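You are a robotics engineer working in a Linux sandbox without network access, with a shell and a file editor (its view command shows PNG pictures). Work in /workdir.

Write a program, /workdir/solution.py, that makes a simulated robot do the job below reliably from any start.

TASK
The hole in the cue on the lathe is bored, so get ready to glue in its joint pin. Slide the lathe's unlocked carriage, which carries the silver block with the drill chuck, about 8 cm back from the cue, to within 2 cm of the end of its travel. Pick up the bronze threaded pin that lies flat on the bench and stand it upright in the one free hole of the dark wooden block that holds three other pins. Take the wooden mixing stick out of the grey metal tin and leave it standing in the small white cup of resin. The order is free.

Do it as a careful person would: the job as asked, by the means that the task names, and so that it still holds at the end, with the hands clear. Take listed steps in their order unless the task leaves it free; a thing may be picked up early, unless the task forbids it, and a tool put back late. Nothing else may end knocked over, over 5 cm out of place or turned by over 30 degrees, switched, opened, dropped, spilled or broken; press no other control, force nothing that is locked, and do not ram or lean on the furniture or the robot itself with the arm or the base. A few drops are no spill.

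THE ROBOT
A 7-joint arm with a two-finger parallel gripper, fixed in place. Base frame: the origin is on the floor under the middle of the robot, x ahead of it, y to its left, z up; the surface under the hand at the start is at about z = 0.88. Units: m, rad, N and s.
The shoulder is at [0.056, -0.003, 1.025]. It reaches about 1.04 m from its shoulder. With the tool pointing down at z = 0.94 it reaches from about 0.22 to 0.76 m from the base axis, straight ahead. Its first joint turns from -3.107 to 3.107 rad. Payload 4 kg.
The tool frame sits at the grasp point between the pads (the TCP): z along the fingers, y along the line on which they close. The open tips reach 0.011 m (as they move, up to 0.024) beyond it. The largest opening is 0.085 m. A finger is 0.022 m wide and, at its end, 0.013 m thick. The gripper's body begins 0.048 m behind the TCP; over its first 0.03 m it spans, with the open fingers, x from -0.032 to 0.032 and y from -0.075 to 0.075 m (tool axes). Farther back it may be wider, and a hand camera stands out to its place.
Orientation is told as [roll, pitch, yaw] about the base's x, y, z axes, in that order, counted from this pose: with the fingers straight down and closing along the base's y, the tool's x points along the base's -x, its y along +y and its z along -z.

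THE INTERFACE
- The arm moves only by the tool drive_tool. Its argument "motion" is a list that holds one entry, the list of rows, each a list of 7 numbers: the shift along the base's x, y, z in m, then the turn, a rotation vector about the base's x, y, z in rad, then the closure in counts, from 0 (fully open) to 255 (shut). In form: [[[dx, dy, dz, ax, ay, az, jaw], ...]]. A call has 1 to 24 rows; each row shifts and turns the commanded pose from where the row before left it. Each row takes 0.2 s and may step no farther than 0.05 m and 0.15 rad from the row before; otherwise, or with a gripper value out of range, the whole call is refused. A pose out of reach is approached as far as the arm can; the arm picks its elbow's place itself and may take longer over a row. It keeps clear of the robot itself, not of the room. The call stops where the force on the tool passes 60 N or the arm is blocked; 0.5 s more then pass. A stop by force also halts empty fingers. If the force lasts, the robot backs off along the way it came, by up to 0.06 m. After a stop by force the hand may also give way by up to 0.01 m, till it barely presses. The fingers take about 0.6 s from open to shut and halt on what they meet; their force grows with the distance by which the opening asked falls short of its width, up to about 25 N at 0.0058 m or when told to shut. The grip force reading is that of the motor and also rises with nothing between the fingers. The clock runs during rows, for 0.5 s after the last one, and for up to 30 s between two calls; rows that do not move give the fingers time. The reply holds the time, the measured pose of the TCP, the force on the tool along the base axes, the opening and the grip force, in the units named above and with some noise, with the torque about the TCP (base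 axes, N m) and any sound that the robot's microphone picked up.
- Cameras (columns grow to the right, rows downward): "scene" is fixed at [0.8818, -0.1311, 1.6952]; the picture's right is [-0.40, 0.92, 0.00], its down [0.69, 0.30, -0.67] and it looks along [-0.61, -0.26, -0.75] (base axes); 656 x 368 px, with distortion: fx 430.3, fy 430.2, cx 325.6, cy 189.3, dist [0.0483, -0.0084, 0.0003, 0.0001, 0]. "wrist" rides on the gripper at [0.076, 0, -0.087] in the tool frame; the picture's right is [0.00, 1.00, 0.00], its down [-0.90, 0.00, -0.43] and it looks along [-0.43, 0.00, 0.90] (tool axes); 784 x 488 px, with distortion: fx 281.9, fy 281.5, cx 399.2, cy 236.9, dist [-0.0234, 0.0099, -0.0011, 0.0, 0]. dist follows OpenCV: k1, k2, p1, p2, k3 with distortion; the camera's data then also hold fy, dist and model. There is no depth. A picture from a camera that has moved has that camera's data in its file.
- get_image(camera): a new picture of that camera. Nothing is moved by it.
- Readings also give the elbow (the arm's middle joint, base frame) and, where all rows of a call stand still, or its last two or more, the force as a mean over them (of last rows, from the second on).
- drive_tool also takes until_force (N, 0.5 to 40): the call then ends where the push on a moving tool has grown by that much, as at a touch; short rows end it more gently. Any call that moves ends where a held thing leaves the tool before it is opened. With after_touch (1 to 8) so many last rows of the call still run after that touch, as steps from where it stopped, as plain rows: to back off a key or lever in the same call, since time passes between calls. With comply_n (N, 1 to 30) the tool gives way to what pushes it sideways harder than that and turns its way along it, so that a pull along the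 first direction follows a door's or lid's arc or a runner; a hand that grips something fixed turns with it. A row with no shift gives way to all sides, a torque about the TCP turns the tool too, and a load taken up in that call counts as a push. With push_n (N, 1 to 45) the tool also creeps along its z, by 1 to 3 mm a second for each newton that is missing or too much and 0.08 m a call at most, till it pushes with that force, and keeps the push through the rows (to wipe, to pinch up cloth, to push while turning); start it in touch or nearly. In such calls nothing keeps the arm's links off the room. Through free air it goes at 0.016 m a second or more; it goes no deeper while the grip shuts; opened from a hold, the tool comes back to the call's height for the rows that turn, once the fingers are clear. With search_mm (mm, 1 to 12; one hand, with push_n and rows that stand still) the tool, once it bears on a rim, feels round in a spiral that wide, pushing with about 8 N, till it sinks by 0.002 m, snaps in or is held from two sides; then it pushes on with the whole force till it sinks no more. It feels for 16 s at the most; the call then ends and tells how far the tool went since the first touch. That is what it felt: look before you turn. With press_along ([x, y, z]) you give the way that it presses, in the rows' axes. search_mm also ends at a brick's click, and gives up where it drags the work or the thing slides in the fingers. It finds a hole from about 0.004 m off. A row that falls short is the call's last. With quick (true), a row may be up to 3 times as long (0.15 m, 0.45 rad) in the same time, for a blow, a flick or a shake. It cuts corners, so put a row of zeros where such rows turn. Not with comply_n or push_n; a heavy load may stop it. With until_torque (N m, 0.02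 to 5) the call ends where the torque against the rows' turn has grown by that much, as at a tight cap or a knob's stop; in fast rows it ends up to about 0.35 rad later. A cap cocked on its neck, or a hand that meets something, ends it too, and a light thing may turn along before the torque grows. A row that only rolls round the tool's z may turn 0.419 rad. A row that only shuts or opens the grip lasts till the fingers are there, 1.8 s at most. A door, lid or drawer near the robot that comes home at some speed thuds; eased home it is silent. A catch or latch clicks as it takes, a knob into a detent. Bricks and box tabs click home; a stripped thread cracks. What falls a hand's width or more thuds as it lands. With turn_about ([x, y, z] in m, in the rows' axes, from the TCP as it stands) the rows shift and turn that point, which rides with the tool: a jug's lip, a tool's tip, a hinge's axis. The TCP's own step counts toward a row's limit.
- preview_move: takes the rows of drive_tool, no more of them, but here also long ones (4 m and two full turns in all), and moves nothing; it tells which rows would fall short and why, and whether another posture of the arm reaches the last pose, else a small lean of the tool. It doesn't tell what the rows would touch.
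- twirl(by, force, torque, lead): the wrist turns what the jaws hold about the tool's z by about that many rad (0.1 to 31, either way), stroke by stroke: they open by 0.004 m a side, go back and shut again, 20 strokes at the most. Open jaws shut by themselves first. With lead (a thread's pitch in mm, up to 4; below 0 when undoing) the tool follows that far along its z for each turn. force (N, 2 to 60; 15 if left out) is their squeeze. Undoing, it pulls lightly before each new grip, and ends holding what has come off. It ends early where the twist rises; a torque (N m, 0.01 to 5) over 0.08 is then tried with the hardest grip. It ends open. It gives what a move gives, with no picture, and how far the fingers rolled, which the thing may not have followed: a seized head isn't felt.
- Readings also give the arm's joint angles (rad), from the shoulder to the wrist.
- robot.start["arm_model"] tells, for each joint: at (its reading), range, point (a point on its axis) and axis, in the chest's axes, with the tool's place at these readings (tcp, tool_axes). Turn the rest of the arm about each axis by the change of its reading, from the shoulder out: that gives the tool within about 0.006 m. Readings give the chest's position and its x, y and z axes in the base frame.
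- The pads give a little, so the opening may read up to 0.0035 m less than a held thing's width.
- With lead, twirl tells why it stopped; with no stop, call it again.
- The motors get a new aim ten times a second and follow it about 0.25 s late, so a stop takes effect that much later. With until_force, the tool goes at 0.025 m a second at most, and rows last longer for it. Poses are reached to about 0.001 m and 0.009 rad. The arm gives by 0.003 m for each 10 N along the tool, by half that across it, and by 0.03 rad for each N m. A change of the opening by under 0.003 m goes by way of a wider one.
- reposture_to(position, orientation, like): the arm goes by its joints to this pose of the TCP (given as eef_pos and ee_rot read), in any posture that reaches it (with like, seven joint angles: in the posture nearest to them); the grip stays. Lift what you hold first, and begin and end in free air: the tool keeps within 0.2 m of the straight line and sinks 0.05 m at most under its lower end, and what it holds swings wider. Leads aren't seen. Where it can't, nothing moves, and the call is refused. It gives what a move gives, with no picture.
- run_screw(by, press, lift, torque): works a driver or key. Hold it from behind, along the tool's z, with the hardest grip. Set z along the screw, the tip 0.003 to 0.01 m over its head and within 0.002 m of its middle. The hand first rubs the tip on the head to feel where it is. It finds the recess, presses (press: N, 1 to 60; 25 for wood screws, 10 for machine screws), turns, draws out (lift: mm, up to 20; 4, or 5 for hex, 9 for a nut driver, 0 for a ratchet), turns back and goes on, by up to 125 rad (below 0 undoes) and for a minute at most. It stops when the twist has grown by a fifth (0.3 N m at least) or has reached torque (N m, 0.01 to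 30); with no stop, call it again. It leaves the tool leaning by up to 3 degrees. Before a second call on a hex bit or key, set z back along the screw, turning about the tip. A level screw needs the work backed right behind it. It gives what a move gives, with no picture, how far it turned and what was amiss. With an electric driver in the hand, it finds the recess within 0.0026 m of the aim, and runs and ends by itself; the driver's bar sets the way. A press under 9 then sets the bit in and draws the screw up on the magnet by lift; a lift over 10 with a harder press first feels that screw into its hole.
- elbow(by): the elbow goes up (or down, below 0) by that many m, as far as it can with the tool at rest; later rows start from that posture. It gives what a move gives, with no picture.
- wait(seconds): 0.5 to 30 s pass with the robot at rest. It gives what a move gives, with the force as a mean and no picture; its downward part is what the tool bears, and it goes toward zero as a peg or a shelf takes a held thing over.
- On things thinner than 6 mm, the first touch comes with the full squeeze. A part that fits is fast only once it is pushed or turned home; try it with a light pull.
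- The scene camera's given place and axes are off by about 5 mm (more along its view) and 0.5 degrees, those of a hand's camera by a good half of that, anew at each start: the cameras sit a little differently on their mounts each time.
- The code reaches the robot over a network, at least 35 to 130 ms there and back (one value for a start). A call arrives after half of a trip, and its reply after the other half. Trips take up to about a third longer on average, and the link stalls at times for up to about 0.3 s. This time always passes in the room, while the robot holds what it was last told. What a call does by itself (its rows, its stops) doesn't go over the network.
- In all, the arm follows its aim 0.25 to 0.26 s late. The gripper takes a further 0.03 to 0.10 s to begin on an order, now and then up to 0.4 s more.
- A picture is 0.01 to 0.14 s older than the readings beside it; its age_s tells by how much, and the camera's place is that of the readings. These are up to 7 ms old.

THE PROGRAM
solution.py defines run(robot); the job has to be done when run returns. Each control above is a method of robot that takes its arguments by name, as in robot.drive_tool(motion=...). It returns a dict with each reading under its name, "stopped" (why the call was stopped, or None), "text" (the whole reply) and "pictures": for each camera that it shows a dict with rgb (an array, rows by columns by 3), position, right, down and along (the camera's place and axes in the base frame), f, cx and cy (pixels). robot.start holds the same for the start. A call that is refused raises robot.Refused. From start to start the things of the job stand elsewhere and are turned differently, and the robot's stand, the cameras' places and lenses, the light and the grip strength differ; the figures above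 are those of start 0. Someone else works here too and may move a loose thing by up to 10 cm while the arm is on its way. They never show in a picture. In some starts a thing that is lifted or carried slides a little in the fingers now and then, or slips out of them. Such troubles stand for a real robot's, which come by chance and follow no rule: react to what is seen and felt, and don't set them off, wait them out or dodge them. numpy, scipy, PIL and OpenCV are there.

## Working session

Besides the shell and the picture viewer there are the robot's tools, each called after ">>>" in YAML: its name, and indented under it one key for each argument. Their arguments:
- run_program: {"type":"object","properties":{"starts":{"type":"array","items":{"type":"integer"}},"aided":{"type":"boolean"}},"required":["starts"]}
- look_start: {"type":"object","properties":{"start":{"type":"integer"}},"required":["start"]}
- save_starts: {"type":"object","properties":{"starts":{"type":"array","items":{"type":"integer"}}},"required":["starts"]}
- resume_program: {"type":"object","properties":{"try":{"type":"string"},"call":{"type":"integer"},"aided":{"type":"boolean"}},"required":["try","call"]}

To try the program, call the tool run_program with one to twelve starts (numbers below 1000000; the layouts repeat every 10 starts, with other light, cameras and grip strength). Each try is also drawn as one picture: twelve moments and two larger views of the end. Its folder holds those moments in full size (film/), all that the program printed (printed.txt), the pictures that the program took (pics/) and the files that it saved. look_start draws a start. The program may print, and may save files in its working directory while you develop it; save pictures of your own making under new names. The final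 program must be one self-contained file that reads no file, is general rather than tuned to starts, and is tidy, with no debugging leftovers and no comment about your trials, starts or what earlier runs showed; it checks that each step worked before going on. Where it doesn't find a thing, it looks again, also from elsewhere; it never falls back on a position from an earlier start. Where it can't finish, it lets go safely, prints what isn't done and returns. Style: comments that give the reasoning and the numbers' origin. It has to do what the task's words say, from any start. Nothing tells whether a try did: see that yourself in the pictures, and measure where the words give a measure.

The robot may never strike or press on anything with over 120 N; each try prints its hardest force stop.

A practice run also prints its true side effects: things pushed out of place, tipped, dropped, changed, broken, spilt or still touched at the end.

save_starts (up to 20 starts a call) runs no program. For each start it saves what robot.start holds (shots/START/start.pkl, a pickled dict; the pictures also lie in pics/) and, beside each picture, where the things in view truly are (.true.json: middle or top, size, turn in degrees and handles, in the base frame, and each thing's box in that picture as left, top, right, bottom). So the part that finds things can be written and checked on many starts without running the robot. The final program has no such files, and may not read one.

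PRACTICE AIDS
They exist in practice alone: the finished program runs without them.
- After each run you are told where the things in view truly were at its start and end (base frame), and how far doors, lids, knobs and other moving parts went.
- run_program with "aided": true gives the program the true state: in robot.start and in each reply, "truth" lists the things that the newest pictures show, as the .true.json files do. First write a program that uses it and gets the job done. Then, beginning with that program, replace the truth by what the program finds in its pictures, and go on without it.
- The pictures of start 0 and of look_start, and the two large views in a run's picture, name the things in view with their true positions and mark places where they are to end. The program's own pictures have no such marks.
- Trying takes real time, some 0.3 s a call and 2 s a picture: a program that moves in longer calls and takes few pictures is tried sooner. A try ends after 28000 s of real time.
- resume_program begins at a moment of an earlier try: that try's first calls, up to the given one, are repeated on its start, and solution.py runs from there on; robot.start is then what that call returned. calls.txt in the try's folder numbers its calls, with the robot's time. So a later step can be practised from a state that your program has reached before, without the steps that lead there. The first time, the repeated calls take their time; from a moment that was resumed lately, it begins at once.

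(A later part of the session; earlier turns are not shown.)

View /workdir/dev/all_scene_a.png

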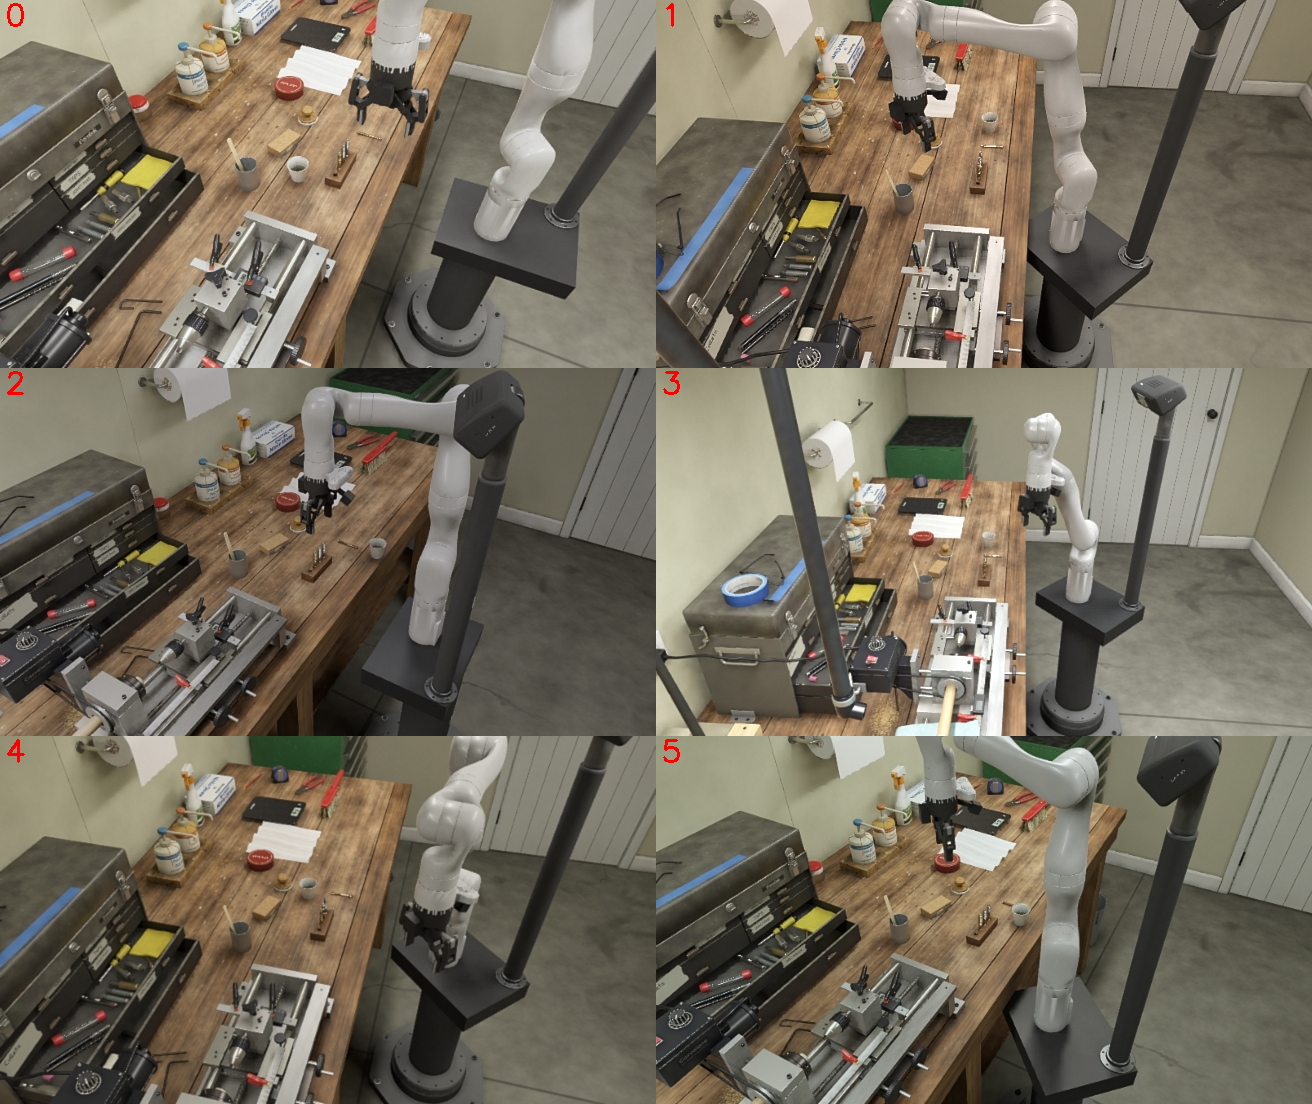

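View /workdir/dev/all_scene_b.png

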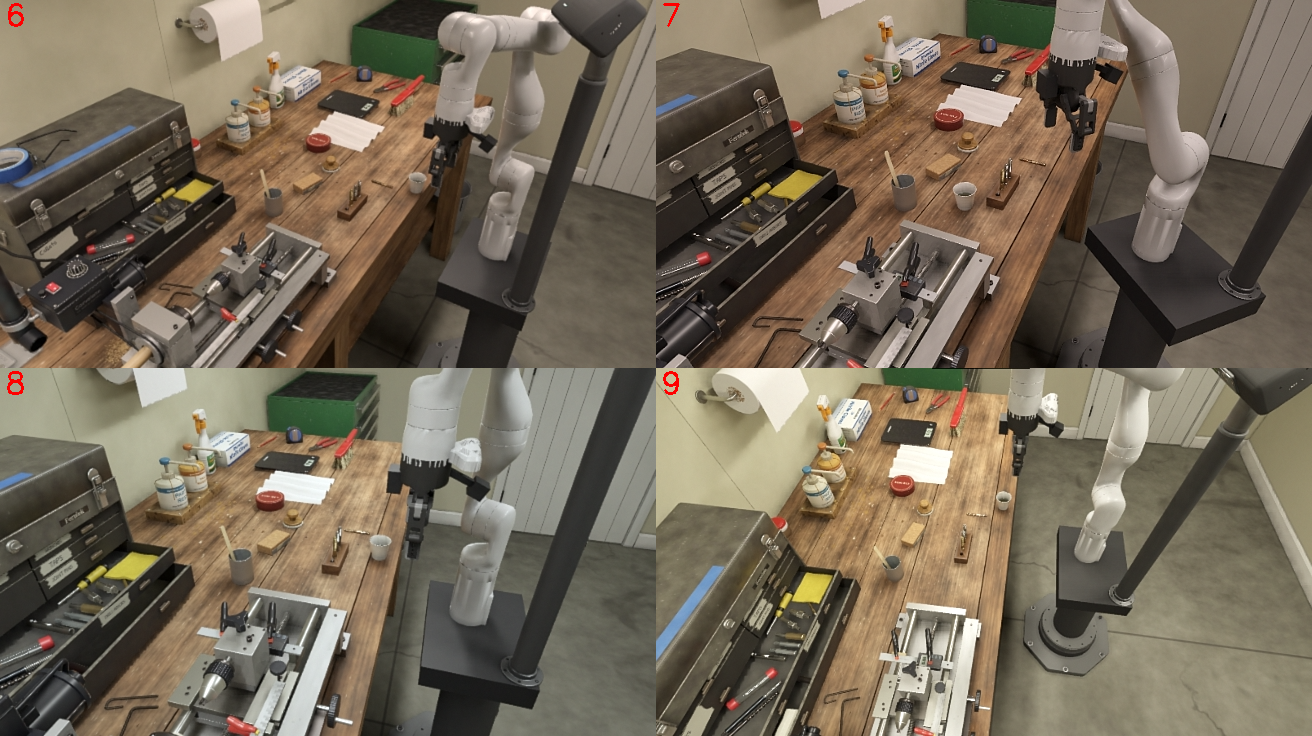

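View /workdir/dev/all_wrist_a.png

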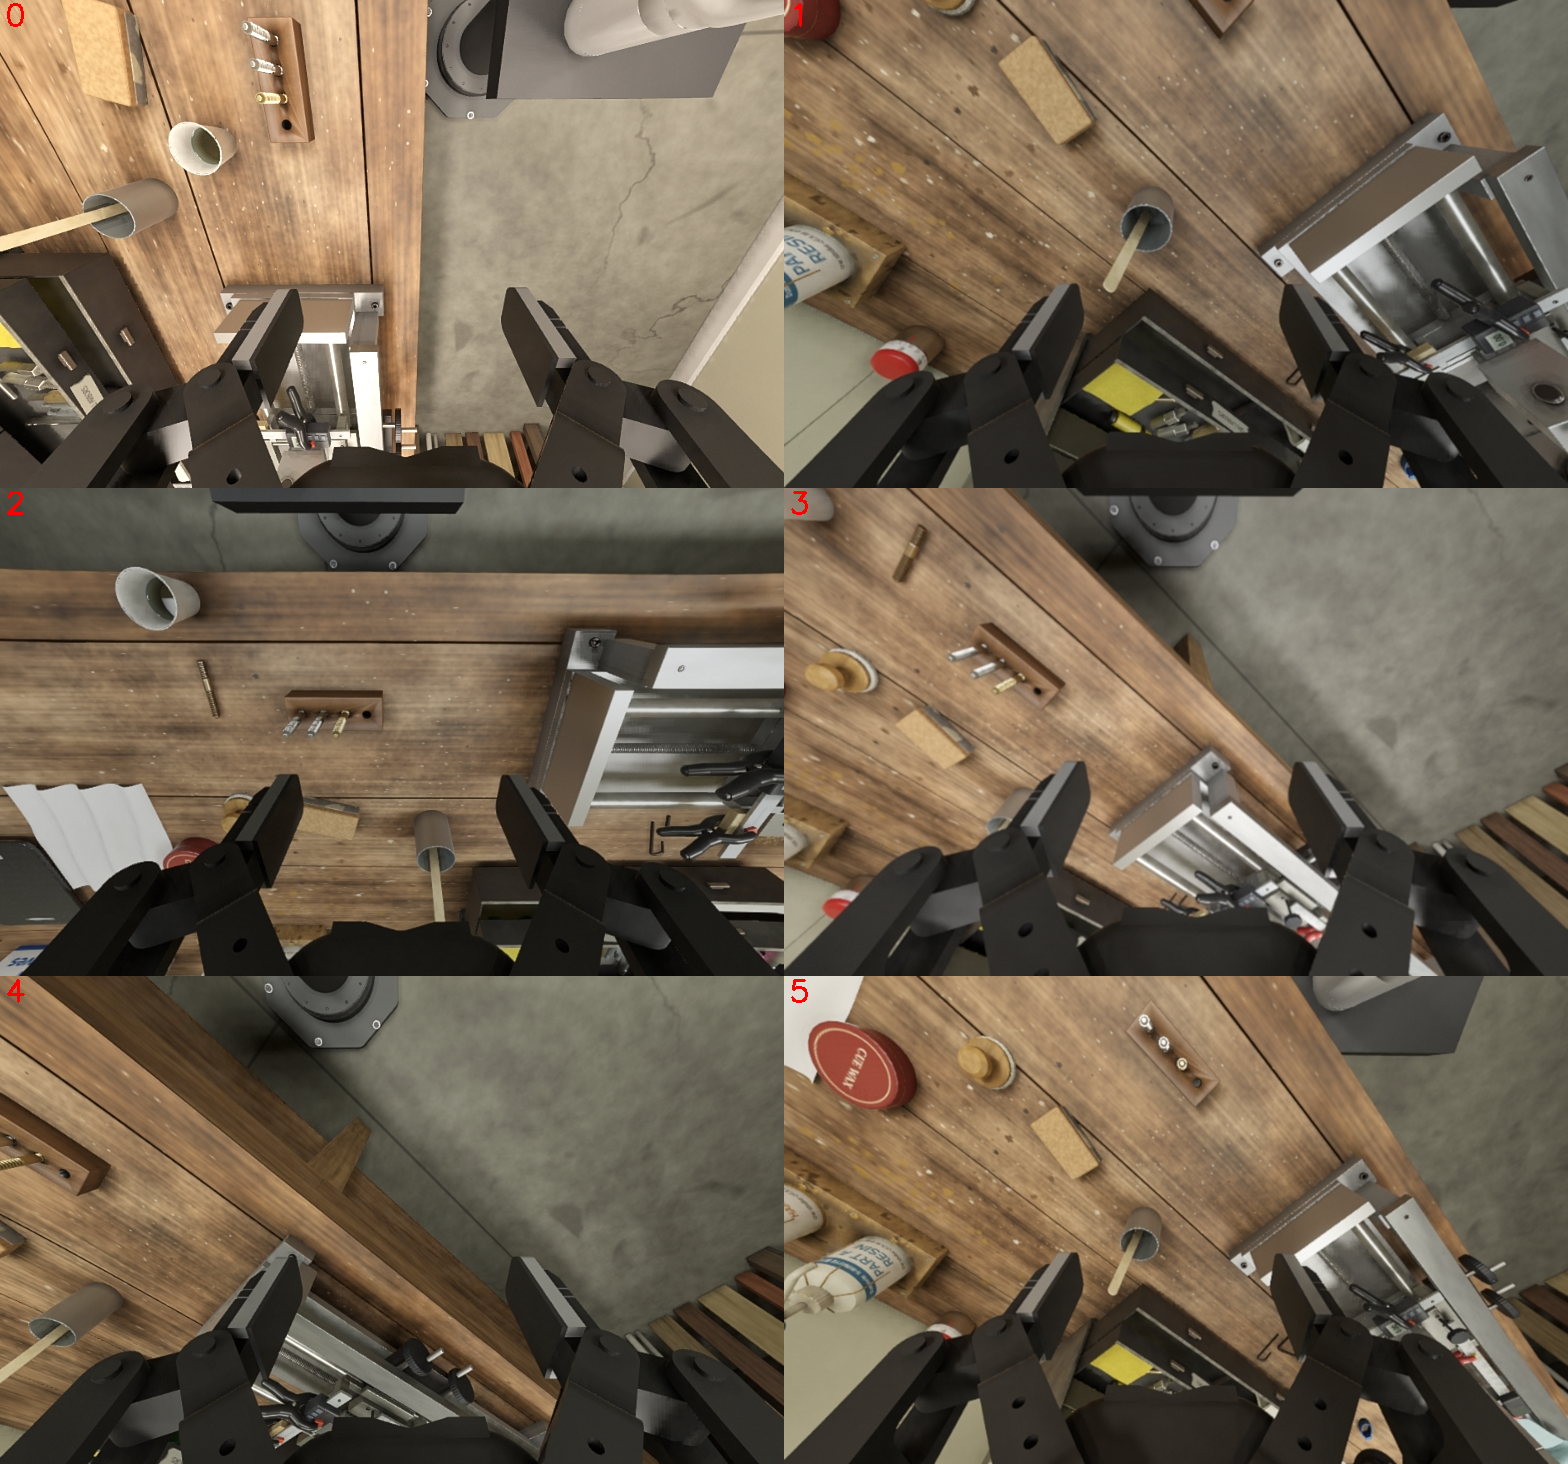

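View /workdir/dev/all_wrist_b.png

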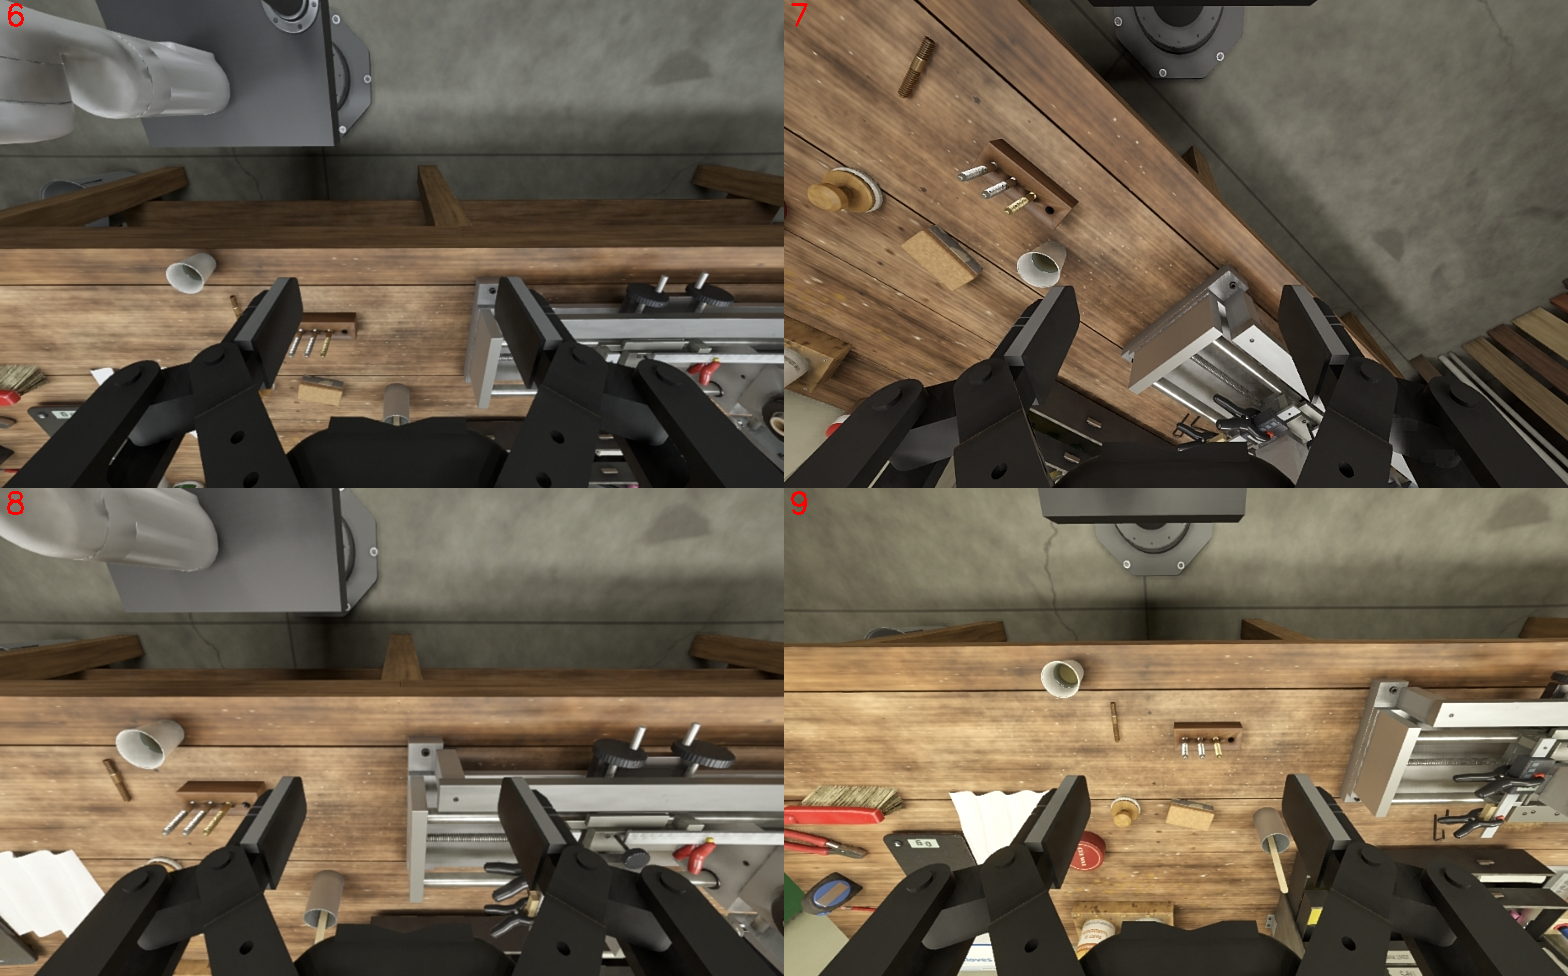

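```bash
cd /workdir; cat > dev/tab.py <<'E'
import json,pickle,numpy as np
np.set_printoptions(precision=3,suppress=True,linewidth=200)
for i in range(20):
    d=pickle.load(open(f'shots/{i}/start.pkl','rb'))
    T={}
    for c in ['scene','wrist']:
        for t in json.load(open(f'shots/{i}/pics/000_{c}.true.json'))['things']:
            T.setdefault(t['name'],t)
    car=T['lathe carriage']; ax=np.array(car['axis']); 
    u=ax[:2]; v=np.array([-u[1],u[0]]); o=np.array(car['centre'][:2])-u*car['now']
    def L(p): p=np.array(p); return np.array([(p[:2]-o)@u,(p[:2]-o)@v,p[2]])
    ang=np.degrees(np.arctan2(u[1],u[0]))
    print(i,'eef',d['eef_pos'],d['ee_rot'],'axis',round(ang,1),'now',car['now'],'car',car['centre'],'base in L',L([0,0,0]),'cam',L(d['scene']['position'] if 'scene' in d else d['pictures']['scene']['position']), d['pictures']['scene']['f'],d['pictures']['wrist']['f'])
    if i<10:
      print('   q',d['joint angles'], d['chest position'])
      for n,t in T.items():
        p=t.get('centre',t.get('top'))
        print('     ',n,p,L(p),t.get('size'),'yaw',t.get('yaw'), None if t.get('yaw') is None else round(t['yaw']-ang,1),t.get('tilt'),t.get('foot_top_z'))
E
python3 dev/tab.py | grep -v -e clamp
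```

```text
0 eef [0.2445, -0.2858, 1.1564] [0.0, 0.0, 0.0] axis 0.0 now 0.08 car [0.668, -0.419, 0.966] base in L [-0.588  0.419  0.   ] cam [0.294 0.288 1.695] 430.3 281.9
   q [-0.984, 0.063, 0.019, 1.44, -0.002, 1.639, -2.14] [0.0001, -0.0001, 1.0248]
      lathe carriage [0.668, -0.419, 0.966] [0.08  0.    0.966] None yaw None None None None
      bronze joint pin [-0.01, -0.388, 0.885] [-0.598  0.031  0.885] [0.009, 0.009, 0.076] yaw 0.0 0.0 90 [0.88, 0.889]
      free hole of the pin block [0.189, -0.41, 0.887] [-0.399  0.009  0.887] [0.011, 0.011] yaw -90.0 -90.0 None None
      wooden mixing stick [0.28, -0.632, 0.953] [-0.308 -0.213  0.953] [0.012, 0.002, 0.14] yaw 0.0 0.0 11 [0.884, 1.022]
      mixing cup [0.211, -0.504, 0.905] [-0.377 -0.085  0.905] [0.055, 0.054, 0.051] yaw -130.0 -130.0 0 [0.88, 0.931]
      brass joint pin [0.163, -0.41, 0.926] [-0.425  0.009  0.926] [0.009, 0.009, 0.076] yaw -90.0 -90.0 0 [0.888, 0.964]
      steel joint pin [0.137, -0.41, 0.926] [-0.451  0.009  0.926] [0.009, 0.009, 0.076] yaw -90.0 -90.0 0 [0.888, 0.964]
      drilled pin block [0.15, -0.41, 0.894] [-0.438  0.009  0.894] [0.044, 0.116, 0.028] yaw -90.0 -90.0 0 [0.88, 0.908]
      tin of mixing sticks [0.28, -0.61, 0.915] [-0.308 -0.191  0.915] [0.054, 0.054, 0.07] yaw -90.0 -90.0 0 [0.88, 0.95]
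      cork sanding block [0.12, -0.59, 0.893] [-0.468 -0.171  0.893] [0.09, 0.048, 0.026] yaw -15.0 -15.0 0 [0.88, 0.906]
      three-wing lock knob [0.634, -0.434, 1.091] [ 0.046 -0.015  1.091] None yaw None None None None
1 eef [0.3754, -0.2656, 1.1332] [0.0, 0.0, 0.0] axis 45.0 now 0.08 car [0.556, 0.106, 0.966] base in L [-0.389  0.32   0.   ] cam [0.646 0.139 1.913] 498.4 281.9
   q [-0.4, 0.237, 0.414, 1.319, -0.096, 1.602, -2.342] [-0.0001, 0.0, 1.0248]
      lathe carriage [0.556, 0.106, 0.966] [ 0.081 -0.     0.966] None yaw None None None None
      bronze joint pin [0.055, -0.352, 0.885] [-0.6    0.031  0.885] [0.009, 0.009, 0.076] yaw 45.0 0.0 90 [0.88, 0.889]
      free hole of the pin block [0.212, -0.227, 0.887] [-0.4    0.008  0.887] [0.011, 0.011] yaw -45.0 -90.0 None None
      wooden mixing stick [0.433, -0.32, 0.953] [-0.309 -0.215  0.953] [0.012, 0.002, 0.14] yaw 45.0 0.0 11 [0.884, 1.022]
      mixing cup [-0.002, -0.431, 0.905] [-0.697  0.015  0.905] [0.055, 0.054, 0.051] yaw 140.0 95.0 0 [0.88, 0.931]
      tin of mixing sticks [0.417, -0.304, 0.915] [-0.309 -0.192  0.915] [0.054, 0.054, 0.07] yaw -45.0 -90.0 0 [0.88, 0.95]
      brass joint pin [0.193, -0.245, 0.926] [-0.426  0.009  0.926] [0.009, 0.009, 0.076] yaw -45.0 -90.0 0 [0.888, 0.964]
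      steel joint pin [0.175, -0.264, 0.926] [-0.453  0.008  0.926] [0.009, 0.009, 0.076] yaw -45.0 -90.0 0 [0.888, 0.964]
      cork sanding block [0.29, -0.403, 0.893] [-0.47  -0.173  0.893] [0.09, 0.048, 0.026] yaw 30.0 -15.0 0 [0.88, 0.906]
      chest catch [0.657, -0.374, 1.131] [-0.188 -0.413  1.131] None yaw None None None None
      drilled pin block [0.184, -0.254, 0.894] [-0.439  0.009  0.894] [0.044, 0.116, 0.028] yaw -45.0 -90.0 0 [0.88, 0.908]
      yellow polishing cloth [0.639, -0.346, 0.967] [-0.181 -0.38   0.967] None yaw None None None None
2 eef [0.3535, 0.1284, 1.133] [-0.002, 0.0, 0.0] axis 90.0 now 0.08 car [0.419, 0.568, 0.966] base in L [-0.488  0.419  0.   ] cam [0.56  0.614 1.886] 498.4 281.9
   q [0.131, 0.023, -0.286, 1.557, 0.007, 1.562, 2.726] [-0.0, 0.0001, 1.0245]
      lathe carriage [0.419, 0.568, 0.966] [0.08  0.    0.966] None yaw None None None None
      bronze joint pin [0.388, -0.11, 0.885] [-0.598  0.031  0.885] [0.009, 0.009, 0.076] yaw 90.0 0.0 90 [0.88, 0.889]
      free hole of the pin block [0.41, 0.089, 0.887] [-0.399  0.009  0.887] [0.011, 0.011] yaw 0.0 -90.0 None None
      wooden mixing stick [0.632, 0.18, 0.953] [-0.308 -0.213  0.953] [0.012, 0.002, 0.14] yaw 90.0 0.0 11 [0.884, 1.022]
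      mixing cup [0.283, -0.112, 0.905] [-0.6    0.136  0.905] [0.055, 0.054, 0.051] yaw 170.0 80.0 0 [0.88, 0.931]
      brass joint pin [0.41, 0.063, 0.926] [-0.425  0.009  0.926] [0.009, 0.009, 0.076] yaw 0.0 -90.0 0 [0.888, 0.964]
      steel joint pin [0.41, 0.037, 0.926] [-0.451  0.009  0.926] [0.009, 0.009, 0.076] yaw 0.0 -90.0 0 [0.888, 0.964]
      drilled pin block [0.41, 0.05, 0.894] [-0.438  0.009  0.894] [0.044, 0.116, 0.028] yaw 0.0 -90.0 0 [0.88, 0.908]
      tin of mixing sticks [0.61, 0.18, 0.915] [-0.308 -0.191  0.915] [0.054, 0.054, 0.07] yaw 0.0 -90.0 0 [0.88, 0.95]
      cork sanding block [0.59, 0.02, 0.893] [-0.468 -0.171  0.893] [0.09, 0.048, 0.026] yaw 75.0 -15.0 0 [0.88, 0.906]
      readout unit button [0.401, 0.475, 1.017] [-0.013  0.018  1.017] None yaw None None None None
      readout zero button [0.41, 0.475, 1.017] [-0.013  0.009  1.017] None yaw None None None None
3 eef [0.3743, 0.0384, 1.1727] [0.0, 0.0, 0.0] axis 45.0 now 0.08 car [0.768, 0.177, 0.966] base in L [-0.59  0.42  0.  ] cam [1.136 0.114 1.898] 498.4 281.9
   q [2.018, -0.483, 1.21, 1.47, 0.466, 1.826, 2.419] [-0.0, 0.0, 1.0247]
      lathe carriage [0.768, 0.177, 0.966] [0.081 0.    0.966] None yaw None None None None
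      bronze joint pin [0.267, -0.281, 0.885] [-0.6    0.031  0.885] [0.009, 0.009, 0.076] yaw 45.0 0.0 90 [0.88, 0.889]
      free hole of the pin block [0.424, -0.156, 0.887] [-0.4    0.008  0.887] [0.011, 0.011] yaw -45.0 -90.0 None None
      wooden mixing stick [0.645, -0.249, 0.953] [-0.309 -0.215  0.953] [0.012, 0.002, 0.14] yaw 45.0 0.0 11 [0.884, 1.022]
      mixing cup [0.218, -0.363, 0.905] [-0.693  0.007  0.905] [0.055, 0.054, 0.051] yaw -9.0 -54.0 0 [0.88, 0.931]
      brass joint pin [0.405, -0.174, 0.926] [-0.426  0.009  0.926] [0.009, 0.009, 0.076] yaw -45.0 -90.0 0 [0.888, 0.964]
      steel joint pin [0.387, -0.193, 0.926] [-0.453  0.008  0.926] [0.009, 0.009, 0.076] yaw -45.0 -90.0 0 [0.888, 0.964]
      drilled pin block [0.396, -0.184, 0.894] [-0.44   0.008  0.894] [0.044, 0.116, 0.028] yaw -45.0 -90.0 0 [0.88, 0.908]
      three-wing lock knob [0.755, 0.142, 1.091] [ 0.047 -0.016  1.091] None yaw None None None None
      carriage thumbscrew [0.721, 0.191, 1.024] [0.057 0.043 1.024] None yaw None None None None
      cross feed wheel [0.662, 0.252, 0.96] [0.059 0.129 0.96 ] None yaw None None None None
      cross slide [0.752, 0.15, 1.032] [ 0.05  -0.008  1.032] None yaw None None None None
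4 eef [0.3996, 0.2275, 1.1329] [0.0, 0.0, 0.0] axis 45.0 now 0.08 car [0.768, 0.176, 0.966] base in L [-0.59  0.42  0.  ] cam [0.619 0.268 1.88 ] 498.4 281.9
   q [0.429, 0.236, -0.215, 1.314, 0.051, 1.597, 2.505] [0.0001, -0.0001, 1.0249]
      lathe carriage [0.768, 0.176, 0.966] [0.081 0.    0.966] None yaw None None None None
      bronze joint pin [0.267, -0.281, 0.885] [-0.6    0.031  0.885] [0.009, 0.009, 0.076] yaw 45.0 0.0 90 [0.88, 0.889]
      free hole of the pin block [0.424, -0.156, 0.887] [-0.399  0.009  0.887] [0.011, 0.011] yaw -45.0 -90.0 None None
      wooden mixing stick [0.645, -0.249, 0.953] [-0.308 -0.214  0.953] [0.012, 0.002, 0.14] yaw 45.0 0.0 11 [0.884, 1.022]
      mixing cup [0.356, -0.334, 0.905] [-0.574 -0.07   0.905] [0.055, 0.054, 0.051] yaw -175.0 -220.0 0 [0.88, 0.931]
      cross feed wheel [0.662, 0.252, 0.96] [0.059 0.129 0.96 ] None yaw None None None None
      readout on-off button [0.684, 0.13, 1.017] [-0.012  0.027  1.017] None yaw None None None None
      readout unit button [0.69, 0.123, 1.017] [-0.012  0.018  1.017] None yaw None None None None
      readout zero button [0.696, 0.117, 1.017] [-0.012  0.009  1.017] None yaw None None None None
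      carriage thumbscrew [0.721, 0.19, 1.024] [0.057 0.043 1.024] None yaw None None None None
      three-wing lock knob [0.755, 0.142, 1.091] [ 0.047 -0.015  1.091] None yaw None None None None
      cross slide [0.752, 0.15, 1.032] [ 0.051 -0.007  1.032] None yaw None None None None
      carriage feed wheel [0.724, 0.314, 0.96] [0.147 0.129 0.96 ] None yaw None None None None
      drill chuck [0.799, 0.184, 1.056] [ 0.108 -0.016  1.056] None yaw None None None None
5 eef [0.2847, -0.2463, 1.1941] [0.0, 0.0, 0.0] axis 45.0 now 0.08 car [0.556, 0.106, 0.966] base in L [-0.389  0.32   0.   ] cam [0.547 0.545 1.845] 498.4 281.9
   q [-0.421, 0.051, 0.452, 1.337, -0.023, 1.759, -2.274] [-0.0002, 0.0001, 1.0249]
      lathe carriage [0.556, 0.106, 0.966] [ 0.081 -0.     0.966] None yaw None None None None
      bronze joint pin [0.055, -0.352, 0.885] [-0.6    0.031  0.885] [0.009, 0.009, 0.076] yaw 45.0 0.0 90 [0.88, 0.889]
      free hole of the pin block [0.212, -0.227, 0.887] [-0.4    0.008  0.887] [0.011, 0.011] yaw -45.0 -90.0 None None
      wooden mixing stick [0.433, -0.32, 0.953] [-0.309 -0.215  0.953] [0.012, 0.002, 0.14] yaw 45.0 0.0 11 [0.884, 1.022]
      mixing cup [0.058, -0.273, 0.905] [-0.542  0.084  0.905] [0.055, 0.054, 0.051] yaw -40.0 -85.0 0 [0.88, 0.931]
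      brass joint pin [0.193, -0.245, 0.926] [-0.426  0.009  0.926] [0.009, 0.009, 0.076] yaw -45.0 -90.0 0 [0.888, 0.964]
      steel joint pin [0.175, -0.264, 0.926] [-0.453  0.008  0.926] [0.009, 0.009, 0.076] yaw -45.0 -90.0 0 [0.888, 0.964]
      drilled pin block [0.184, -0.254, 0.894] [-0.439  0.009  0.894] [0.044, 0.116, 0.028] yaw -45.0 -90.0 0 [0.88, 0.908]
      tin of mixing sticks [0.417, -0.304, 0.915] [-0.309 -0.192  0.915] [0.054, 0.054, 0.07] yaw -45.0 -90.0 0 [0.88, 0.95]
      cork sanding block [0.29, -0.403, 0.893] [-0.47  -0.173  0.893] [0.09, 0.048, 0.026] yaw 30.0 -15.0 0 [0.88, 0.906]
      felt buffing pad [0.191, -0.488, 0.902] [-0.6   -0.163  0.902] [0.06, 0.06, 0.044] yaw -45.0 -90.0 0 [0.88, 0.924]
6 eef [0.1666, 0.3373, 1.1995] [0.0, 0.0, 0.0] axis 90.0 now 0.08 car [0.469, 0.718, 0.966] base in L [-0.638  0.469  0.   ] cam [0.63  0.551 1.832] 498.4 281.9
   q [1.332, 0.108, 0.084, 1.251, -0.01, 1.782, 1.892] [0.0001, 0.0001, 1.0247]
      lathe carriage [0.469, 0.718, 0.966] [0.08  0.    0.966] None yaw None None None None
      bronze joint pin [0.438, 0.04, 0.885] [-0.598  0.031  0.885] [0.009, 0.009, 0.076] yaw 90.0 0.0 90 [0.88, 0.889]
      free hole of the pin block [0.46, 0.239, 0.887] [-0.399  0.009  0.887] [0.011, 0.011] yaw 0.0 -90.0 None None
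      wooden mixing stick [0.682, 0.33, 0.953] [-0.308 -0.213  0.953] [0.012, 0.002, 0.14] yaw 90.0 0.0 11 [0.884, 1.022]
      mixing cup [0.332, 0.009, 0.905] [-0.629  0.137  0.905] [0.055, 0.054, 0.051] yaw 0.0 -90.0 0 [0.88, 0.931]
      brass joint pin [0.46, 0.213, 0.926] [-0.425  0.009  0.926] [0.009, 0.009, 0.076] yaw 0.0 -90.0 0 [0.888, 0.964]
      steel joint pin [0.46, 0.187, 0.926] [-0.451  0.009  0.926] [0.009, 0.009, 0.076] yaw 0.0 -90.0 0 [0.888, 0.964]
      drilled pin block [0.46, 0.2, 0.894] [-0.438  0.009  0.894] [0.044, 0.116, 0.028] yaw 0.0 -90.0 0 [0.88, 0.908]
7 eef [0.3765, 0.0095, 1.1574] [0.0, 0.0, 0.0] axis 45.0 now 0.08 car [0.768, 0.177, 0.966] base in L [-0.59  0.42  0.  ] cam [0.392 0.306 1.569] 450.6 281.9
   q [1.965, -0.552, 1.166, 1.522, 0.522, 1.82, 2.421] [-0.0002, 0.0001, 1.0248]
      lathe carriage [0.768, 0.177, 0.966] [0.081 0.    0.966] None yaw None None None None
      bronze joint pin [0.267, -0.281, 0.885] [-0.6    0.031  0.885] [0.009, 0.009, 0.076] yaw 45.0 0.0 90 [0.88, 0.889]
      free hole of the pin block [0.424, -0.156, 0.887] [-0.4    0.008  0.887] [0.011, 0.011] yaw -45.0 -90.0 None None
      wooden mixing stick [0.645, -0.249, 0.953] [-0.309 -0.215  0.953] [0.012, 0.002, 0.14] yaw 45.0 0.0 11 [0.884, 1.022]
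      mixing cup [0.499, -0.177, 0.905] [-0.362 -0.06   0.905] [0.055, 0.054, 0.051] yaw 49.0 4.0 0 [0.88, 0.931]
      brass joint pin [0.405, -0.174, 0.926] [-0.426  0.009  0.926] [0.009, 0.009, 0.076] yaw -45.0 -90.0 0 [0.888, 0.964]
      steel joint pin [0.387, -0.193, 0.926] [-0.453  0.008  0.926] [0.009, 0.009, 0.076] yaw -45.0 -90.0 0 [0.888, 0.964]
      drilled pin block [0.396, -0.184, 0.894] [-0.44   0.008  0.894] [0.044, 0.116, 0.028] yaw -45.0 -90.0 0 [0.88, 0.908]
      readout on-off button [0.683, 0.13, 1.017] [-0.013  0.027  1.017] None yaw None None None None
      readout unit button [0.69, 0.124, 1.017] [-0.012  0.018  1.017] None yaw None None None None
      readout zero button [0.696, 0.117, 1.017] [-0.013  0.009  1.017] None yaw None None None None
      three-wing lock knob [0.755, 0.142, 1.091] [ 0.047 -0.016  1.091] None yaw None None None None
8 eef [0.2136, 0.3096, 1.133] [0.0, 0.0, 0.0] axis 90.0 now 0.08 car [0.419, 0.568, 0.966] base in L [-0.488  0.419  0.   ] cam [0.454 0.223 1.504] 427.5 281.9
   q [1.103, 0.075, -0.003, 1.503, 0.0, 1.566, 2.035] [0.0001, -0.0, 1.0248]
      lathe carriage [0.419, 0.568, 0.966] [0.08  0.    0.966] None yaw None None None None
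      bronze joint pin [0.388, -0.11, 0.885] [-0.598  0.031  0.885] [0.009, 0.009, 0.076] yaw 90.0 0.0 90 [0.88, 0.889]
      free hole of the pin block [0.41, 0.089, 0.887] [-0.399  0.009  0.887] [0.011, 0.011] yaw 0.0 -90.0 None None
      wooden mixing stick [0.632, 0.18, 0.953] [-0.308 -0.213  0.953] [0.012, 0.002, 0.14] yaw 90.0 0.0 11 [0.884, 1.022]
      mixing cup [0.306, -0.005, 0.905] [-0.493  0.113  0.905] [0.055, 0.054, 0.051] yaw -140.0 -230.0 0 [0.88, 0.931]
      cross feed wheel [0.29, 0.546, 0.96] [0.058 0.129 0.96 ] None yaw None None None None
      carriage thumbscrew [0.375, 0.545, 1.024] [0.057 0.044 1.024] None yaw None None None None
      three-wing lock knob [0.434, 0.534, 1.091] [ 0.046 -0.015  1.091] None yaw None None None None
      cross slide [0.426, 0.538, 1.032] [ 0.05  -0.007  1.032] None yaw None None None None
      wooden shim [0.494, 0.482, 1.0] [-0.006 -0.075  1.   ] [0.036, 0.022, 0.008] yaw 0.0 -90.0 0 [0.996, 1.005]
      drill chuck [0.435, 0.596, 1.056] [ 0.108 -0.016  1.056] None yaw None None None None
      carriage feed wheel [0.29, 0.634, 0.96] [0.146 0.129 0.96 ] None yaw None None None None
9 eef [0.3601, 0.1096, 1.2399] [0.0, 0.0, 0.0] axis 90.0 now 0.08 car [0.519, 0.668, 0.966] base in L [-0.588  0.519  0.   ] cam [0.263 0.157 1.836] 350.0 281.9
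   q [0.152, 0.061, -0.215, 1.171, 0.014, 1.909, 2.779] [0.0001, -0.0002, 1.0247]
      lathe carriage [0.519, 0.668, 0.966] [0.08  0.    0.966] None yaw None None None None
      bronze joint pin [0.488, -0.01, 0.885] [-0.598  0.031  0.885] [0.009, 0.009, 0.076] yaw 90.0 0.0 90 [0.88, 0.889]
      free hole of the pin block [0.51, 0.189, 0.887] [-0.399  0.009  0.887] [0.011, 0.011] yaw 0.0 -90.0 None None
      wooden mixing stick [0.732, 0.28, 0.953] [-0.308 -0.213  0.953] [0.012, 0.002, 0.14] yaw 90.0 0.0 11 [0.884, 1.022]
      mixing cup [0.397, -0.07, 0.905] [-0.658  0.122  0.905] [0.055, 0.054, 0.051] yaw 34.0 -56.0 0 [0.88, 0.931]
      steel joint pin [0.51, 0.111, 0.926] [-0.477  0.009  0.926] [0.009, 0.009, 0.076] yaw 0.0 -90.0 0 [0.888, 0.964]
      brass joint pin [0.51, 0.163, 0.926] [-0.425  0.009  0.926] [0.009, 0.009, 0.076] yaw 0.0 -90.0 0 [0.888, 0.964]
      drilled pin block [0.51, 0.15, 0.894] [-0.438  0.009  0.894] [0.044, 0.116, 0.028] yaw 0.0 -90.0 0 [0.88, 0.908]
10 eef [0.1596, -0.3407, 1.1333] [0.0, 0.0, 0.0] axis 0.0 now 0.08 car [0.668, -0.419, 0.966] base in L [-0.588  0.419  0.   ] cam [0.378 0.284 1.599] 433.7 281.9
11 eef [0.4501, -0.0934, 1.1332] [0.0, 0.0, 0.002] axis 45.0 now 0.08 car [0.556, 0.106, 0.966] base in L [-0.389  0.32   0.   ] cam [0.416 0.35  1.546] 417.0 281.9
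12 eef [0.3857, 0.2503, 1.1684] [0.0, 0.0, 0.0] axis 90.0 now 0.08 car [0.419, 0.568, 0.966] base in L [-0.488  0.419  0.   ] cam [0.578 0.688 1.81 ] 498.4 281.9
13 eef [0.2841, -0.2464, 1.1798] [0.0, 0.0, 0.0] axis 45.0 now 0.08 car [0.768, 0.177, 0.966] base in L [-0.59  0.42  0.  ] cam [0.597 0.422 1.869] 498.4 281.9
14 eef [0.2748, -0.2567, 1.133] [0.0, 0.0, 0.0] axis 45.0 now 0.08 car [0.768, 0.177, 0.966] base in L [-0.59  0.42  0.  ] cam [0.723 0.683 2.194] 498.4 281.9
15 eef [0.1691, -0.3361, 1.2088] [0.0, 0.0, 0.0] axis 45.0 now 0.08 car [0.556, 0.106, 0.966] base in L [-0.389  0.32   0.   ] cam [0.56  0.591 1.799] 498.4 281.9
16 eef [0.3496, 0.1388, 1.1332] [0.0, 0.0, 0.0] axis 90.0 now 0.08 car [0.469, 0.718, 0.966] base in L [-0.638  0.469  0.   ] cam [0.401 0.284 1.668] 414.7 281.9
17 eef [0.3744, 0.2856, 1.1635] [0.0, 0.0, 0.0] axis 45.0 now 0.08 car [0.768, 0.177, 0.966] base in L [-0.59  0.42  0.  ] cam [0.275 0.128 1.75 ] 354.0 281.9
18 eef [0.3566, 0.12, 1.2345] [0.0, 0.0, 0.0] axis 90.0 now 0.08 car [0.419, 0.568, 0.966] base in L [-0.488  0.419  0.   ] cam [0.789 0.54  2.196] 498.4 281.9
19 eef [0.2245, 0.3019, 1.1619] [0.0, 0.0, 0.0] axis 90.0 now 0.08 car [0.519, 0.668, 0.966] base in L [-0.588  0.519  0.   ] cam [0.368 0.141 1.74 ] 364.8 281.9
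```

>>> look_start:
  start: 6

```text
time: 0.0
eef_pos: [0.1666, 0.3373, 1.1995]
ee_rot: [0.0, 0.0, 0.0]
ft_force: [-0.3, 0.2, 0.1]
wrist_torque: [0.01, 0.0, 0.0]
width: 0.0852
grasp_force: 0.0
joint angles: [1.332, 0.108, 0.084, 1.251, -0.01, 1.782, 1.892]
elbow: [0.0741, 0.0431, 1.4461]
chest position: [0.0001, 0.0001, 1.0247]
chest axes: [[1.0, 0.0, 0.0], [0.0, 1.0, 0.0], [0.0, 0.0, 1.0]]
pictures: runs/002_start6/pics/000_scene.png, runs/002_start6/pics/000_wrist.png
```

View /workdir/runs/002_start6/pics/000_scene.png

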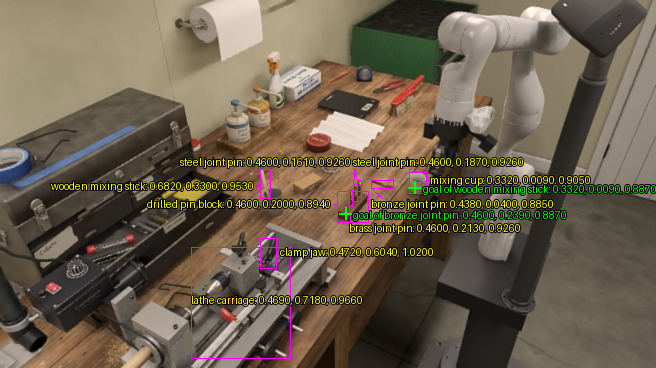

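```bash
cd /workdir; cat > dev/tab2.py <<'E'
import json,pickle,numpy as np
np.set_printoptions(precision=3,suppress=True,linewidth=200)
A={}
for i in range(20):
    T={}
    for c in ['scene','wrist']:
        for t in json.load(open(f'shots/{i}/pics/000_{c}.true.json'))['things']:
            T.setdefault(t['name'],t)
    car=T['lathe carriage']; ax=np.array(car['axis']); 
    u=ax[:2]/np.linalg.norm(ax[:2]); v=np.array([-u[1],u[0]]); o=np.array(car['centre'][:2])-u*car['now']
    def L(p): p=np.array(p); return np.array([(p[:2]-o)@u,(p[:2]-o)@v,p[2]])
    for n,t in T.items():
        p=t.get('centre',t.get('top'))
        A.setdefault(n,[]).append((i,L(p),t))
for n,l in A.items():
    P=np.array([x[1] for x in l])
    t=dict(l[0][2]); t.pop('box',None); t.pop('name')
    print(n,len(l),P.mean(0),P.std(0),t)
for x in A['mixing cup']: print(x[0],x[1])
E
python3 dev/tab2.py; python3 -c "
import cv2,numpy as np
a=cv2.imread('shots/8/pics/000_scene.png')[190:368,140:380]; b=cv2.imread('shots/7/pics/000_scene.png')[190:368,120:360]
c=cv2.imread('shots/2/pics/000_scene.png')[190:368,80:320]; d=cv2.imread('shots/0/pics/000_scene.png')[190:368,120:360]
cv2.imwrite('dev/z.png',cv2.resize(np.vstack([np.hstack([a,b]),np.hstack([c,d])]),None,fx=3.2,fy=3.2,interpolation=cv2.INTER_CUBIC))"
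```

```text
lathe carriage 20 [ 0.08  -0.     0.966] [0. 0. 0.] {'centre': [0.668, -0.419, 0.966], 'moves': 'slides', 'axis': [1.0, 0.0, 0.0], 'now': 0.08, 'shut_open': [0.0, 0.11]}
bronze joint pin 20 [-0.598  0.031  0.885] [0. 0. 0.] {'centre': [-0.01, -0.388, 0.885], 'size': [0.009, 0.009, 0.076], 'yaw': 0.0, 'tilt': 90, 'foot_top_z': [0.88, 0.889]}
free hole of the pin block 20 [-0.399  0.008  0.887] [0.    0.001 0.   ] {'top': [0.189, -0.41, 0.887], 'size': [0.011, 0.011], 'yaw': -90.0}
wooden mixing stick 20 [-0.308 -0.214  0.953] [0.    0.001 0.   ] {'centre': [0.28, -0.632, 0.953], 'size': [0.012, 0.002, 0.14], 'yaw': 0.0, 'tilt': 11, 'foot_top_z': [0.884, 1.022]}
mixing cup 20 [-0.561  0.04   0.905] [0.114 0.085 0.   ] {'centre': [0.211, -0.504, 0.905], 'size': [0.055, 0.054, 0.051], 'yaw': -130.0, 'tilt': 0, 'foot_top_z': [0.88, 0.931]}
brass joint pin 16 [-0.425  0.009  0.926] [0. 0. 0.] {'centre': [0.163, -0.41, 0.926], 'size': [0.009, 0.009, 0.076], 'yaw': -90.0, 'tilt': 0, 'foot_top_z': [0.888, 0.964]}
steel joint pin 15 [-0.46   0.009  0.926] [0.012 0.001 0.   ] {'centre': [0.137, -0.41, 0.926], 'size': [0.009, 0.009, 0.076], 'yaw': -90.0, 'tilt': 0, 'foot_top_z': [0.888, 0.964]}
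drilled pin block 15 [-0.438  0.009  0.894] [0.    0.001 0.   ] {'centre': [0.15, -0.41, 0.894], 'size': [0.044, 0.116, 0.028], 'yaw': -90.0, 'tilt': 0, 'foot_top_z': [0.88, 0.908]}
clamp jaw 15 [-0.034 -0.015  1.019] [0.002 0.028 0.003] {'centre': [0.554, -0.422, 1.02], 'moves': 'turns', 'axis': [0.29, -0.96, 0.0], 'pivot': [0.555, -0.422, 1.008], 'now': -0.3, 'shut_open': [-25.0, 20.0]}
spring clamp 13 [-0.034 -0.016  0.995] [0.001 0.03  0.001] {'centre': [0.554, -0.422, 0.995], 'size': [0.085, 0.01, 0.017], 'yaw': -163.0, 'tilt': 0, 'foot_top_z': [0.987, 1.004]}
tin of mixing sticks 10 [-0.308 -0.191  0.915] [0. 0. 0.] {'centre': [0.28, -0.61, 0.915], 'size': [0.054, 0.054, 0.07], 'yaw': -90.0, 'tilt': 0, 'foot_top_z': [0.88, 0.95]}
cork sanding block 10 [-0.468 -0.171  0.893] [0. 0. 0.] {'centre': [0.12, -0.59, 0.893], 'size': [0.09, 0.048, 0.026], 'yaw': -15.0, 'tilt': 0, 'foot_top_z': [0.88, 0.906]}
three-wing lock knob 8 [ 0.046 -0.015  1.091] [0. 0. 0.] {'centre': [0.634, -0.434, 1.091], 'handles': [[0.634, -0.434, 1.093]], 'moves': 'turns', 'axis': [0.0, 0.0, 1.0], 'pivot': [0.634, -0.434, 1.073], 'now': 0.0, 'shut_open': [0.0, 120.0]}
chest catch 1 [-0.188 -0.411  1.131] [0. 0. 0.] {'centre': [0.657, -0.374, 1.131], 'handles': [[0.654, -0.37, 1.137]], 'moves': 'turns', 'axis': [-0.71, -0.71, 0.0], 'pivot': [0.658, -0.375, 1.108], 'now': 0.0, 'shut_open': [0.0, 80.0]}
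yellow polishing cloth 1 [-0.181 -0.378  0.967] [0. 0. 0.] {'centre': [0.639, -0.346, 0.967], 'corners': [[0.699, -0.34, 0.966], [0.644, -0.288, 0.967], [0.578, -0.351, 0.966], [0.633, -0.404, 0.968]], 'top_z': 0.972}
readout unit button 6 [-0.013  0.018  1.017] [0. 0. 0.] {'centre': [0.401, 0.475, 1.017], 'moves': 'slides', 'axis': [0.0, 0.0, -1.0], 'now': -0.0, 'shut_open': [0.0, 0.002]}
readout zero button 6 [-0.013  0.009  1.017] [0. 0. 0.] {'centre': [0.41, 0.475, 1.017], 'moves': 'slides', 'axis': [0.0, 0.0, -1.0], 'now': -0.0, 'shut_open': [0.0, 0.002]}
carriage thumbscrew 6 [0.057 0.043 1.024] [0. 0. 0.] {'centre': [0.721, 0.191, 1.024], 'handles': [[0.721, 0.191, 1.026]], 'moves': 'turns', 'axis': [0.0, 0.0, 1.0], 'pivot': [0.721, 0.191, 0.996], 'now': 90.0, 'shut_open': [0.0, 120.0]}
cross feed wheel 5 [0.058 0.129 0.96 ] [0. 0. 0.] {'centre': [0.662, 0.252, 0.96], 'handles': [[0.658, 0.274, 0.96]], 'moves': 'turns', 'axis': [0.71, -0.71, 0.0], 'pivot': [0.662, 0.251, 0.96], 'now': -0.0, 'shut_open': [0.0, 1440.0]}
cross slide 6 [ 0.05  -0.007  1.032] [0. 0. 0.] {'centre': [0.752, 0.15, 1.032], 'moves': 'slides', 'axis': [0.71, -0.71, 0.0], 'now': -0.0, 'shut_open': [0.0, 0.008]}
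readout on-off button 6 [-0.013  0.027  1.017] [0.001 0.    0.   ] {'centre': [0.684, 0.13, 1.017], 'moves': 'slides', 'axis': [0.0, 0.0, -1.0], 'now': -0.0, 'shut_open': [0.0, 0.002]}
carriage feed wheel 3 [0.146 0.129 0.96 ] [0. 0. 0.] {'centre': [0.724, 0.314, 0.96], 'handles': [[0.704, 0.319, 0.952]], 'moves': 'turns', 'axis': [0.71, -0.71, 0.0], 'pivot': [0.725, 0.314, 0.96], 'now': 576.0, 'shut_open': [0.0, 792.0]}
drill chuck 3 [ 0.108 -0.016  1.056] [0. 0. 0.] {'centre': [0.799, 0.184, 1.056], 'handles': [[0.805, 0.19, 1.056]], 'moves': 'slides', 'axis': [0.71, 0.71, 0.0], 'now': 0.0, 'shut_open': [0.0, 0.04]}
felt buffing pad 6 [-0.598 -0.162  0.902] [0. 0. 0.] {'centre': [0.191, -0.488, 0.902], 'size': [0.06, 0.06, 0.044], 'yaw': -45.0, 'tilt': 0, 'foot_top_z': [0.88, 0.924]}
wooden shim 3 [-0.006 -0.075  1.   ] [0. 0. 0.] {'centre': [0.494, 0.482, 1.0], 'size': [0.036, 0.022, 0.008], 'yaw': 0.0, 'tilt': 0, 'foot_top_z': [0.996, 1.005]}
wax tin lid 3 [-0.698 -0.272  0.905] [0. 0. 0.] {'centre': [0.41, -0.566, 0.905], 'size': [0.092, 0.092, 0.011], 'yaw': -45.0, 'tilt': 0, 'foot_top_z': [0.9, 0.911]}
tin of cue wax 3 [-0.698 -0.272  0.892] [0. 0. 0.] {'centre': [0.41, -0.566, 0.892], 'size': [0.09, 0.09, 0.024], 'yaw': -45.0, 'tilt': 0, 'foot_top_z': [0.88, 0.904]}
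0 [-0.377 -0.085  0.905]
1 [-0.694  0.015  0.905]
2 [-0.6    0.136  0.905]
3 [-0.691  0.007  0.905]
4 [-0.572 -0.069  0.905]
5 [-0.54   0.084  0.905]
6 [-0.629  0.137  0.905]
7 [-0.361 -0.06   0.905]
8 [-0.493  0.113  0.905]
9 [-0.658  0.122  0.905]
10 [-0.377 -0.085  0.905]
11 [-0.694  0.015  0.905]
12 [-0.6    0.136  0.905]
13 [-0.691  0.007  0.905]
14 [-0.573 -0.07   0.905]
15 [-0.54   0.084  0.905]
16 [-0.629  0.137  0.905]
17 [-0.361 -0.06   0.905]
18 [-0.493  0.113  0.905]
19 [-0.658  0.122  0.905]
```

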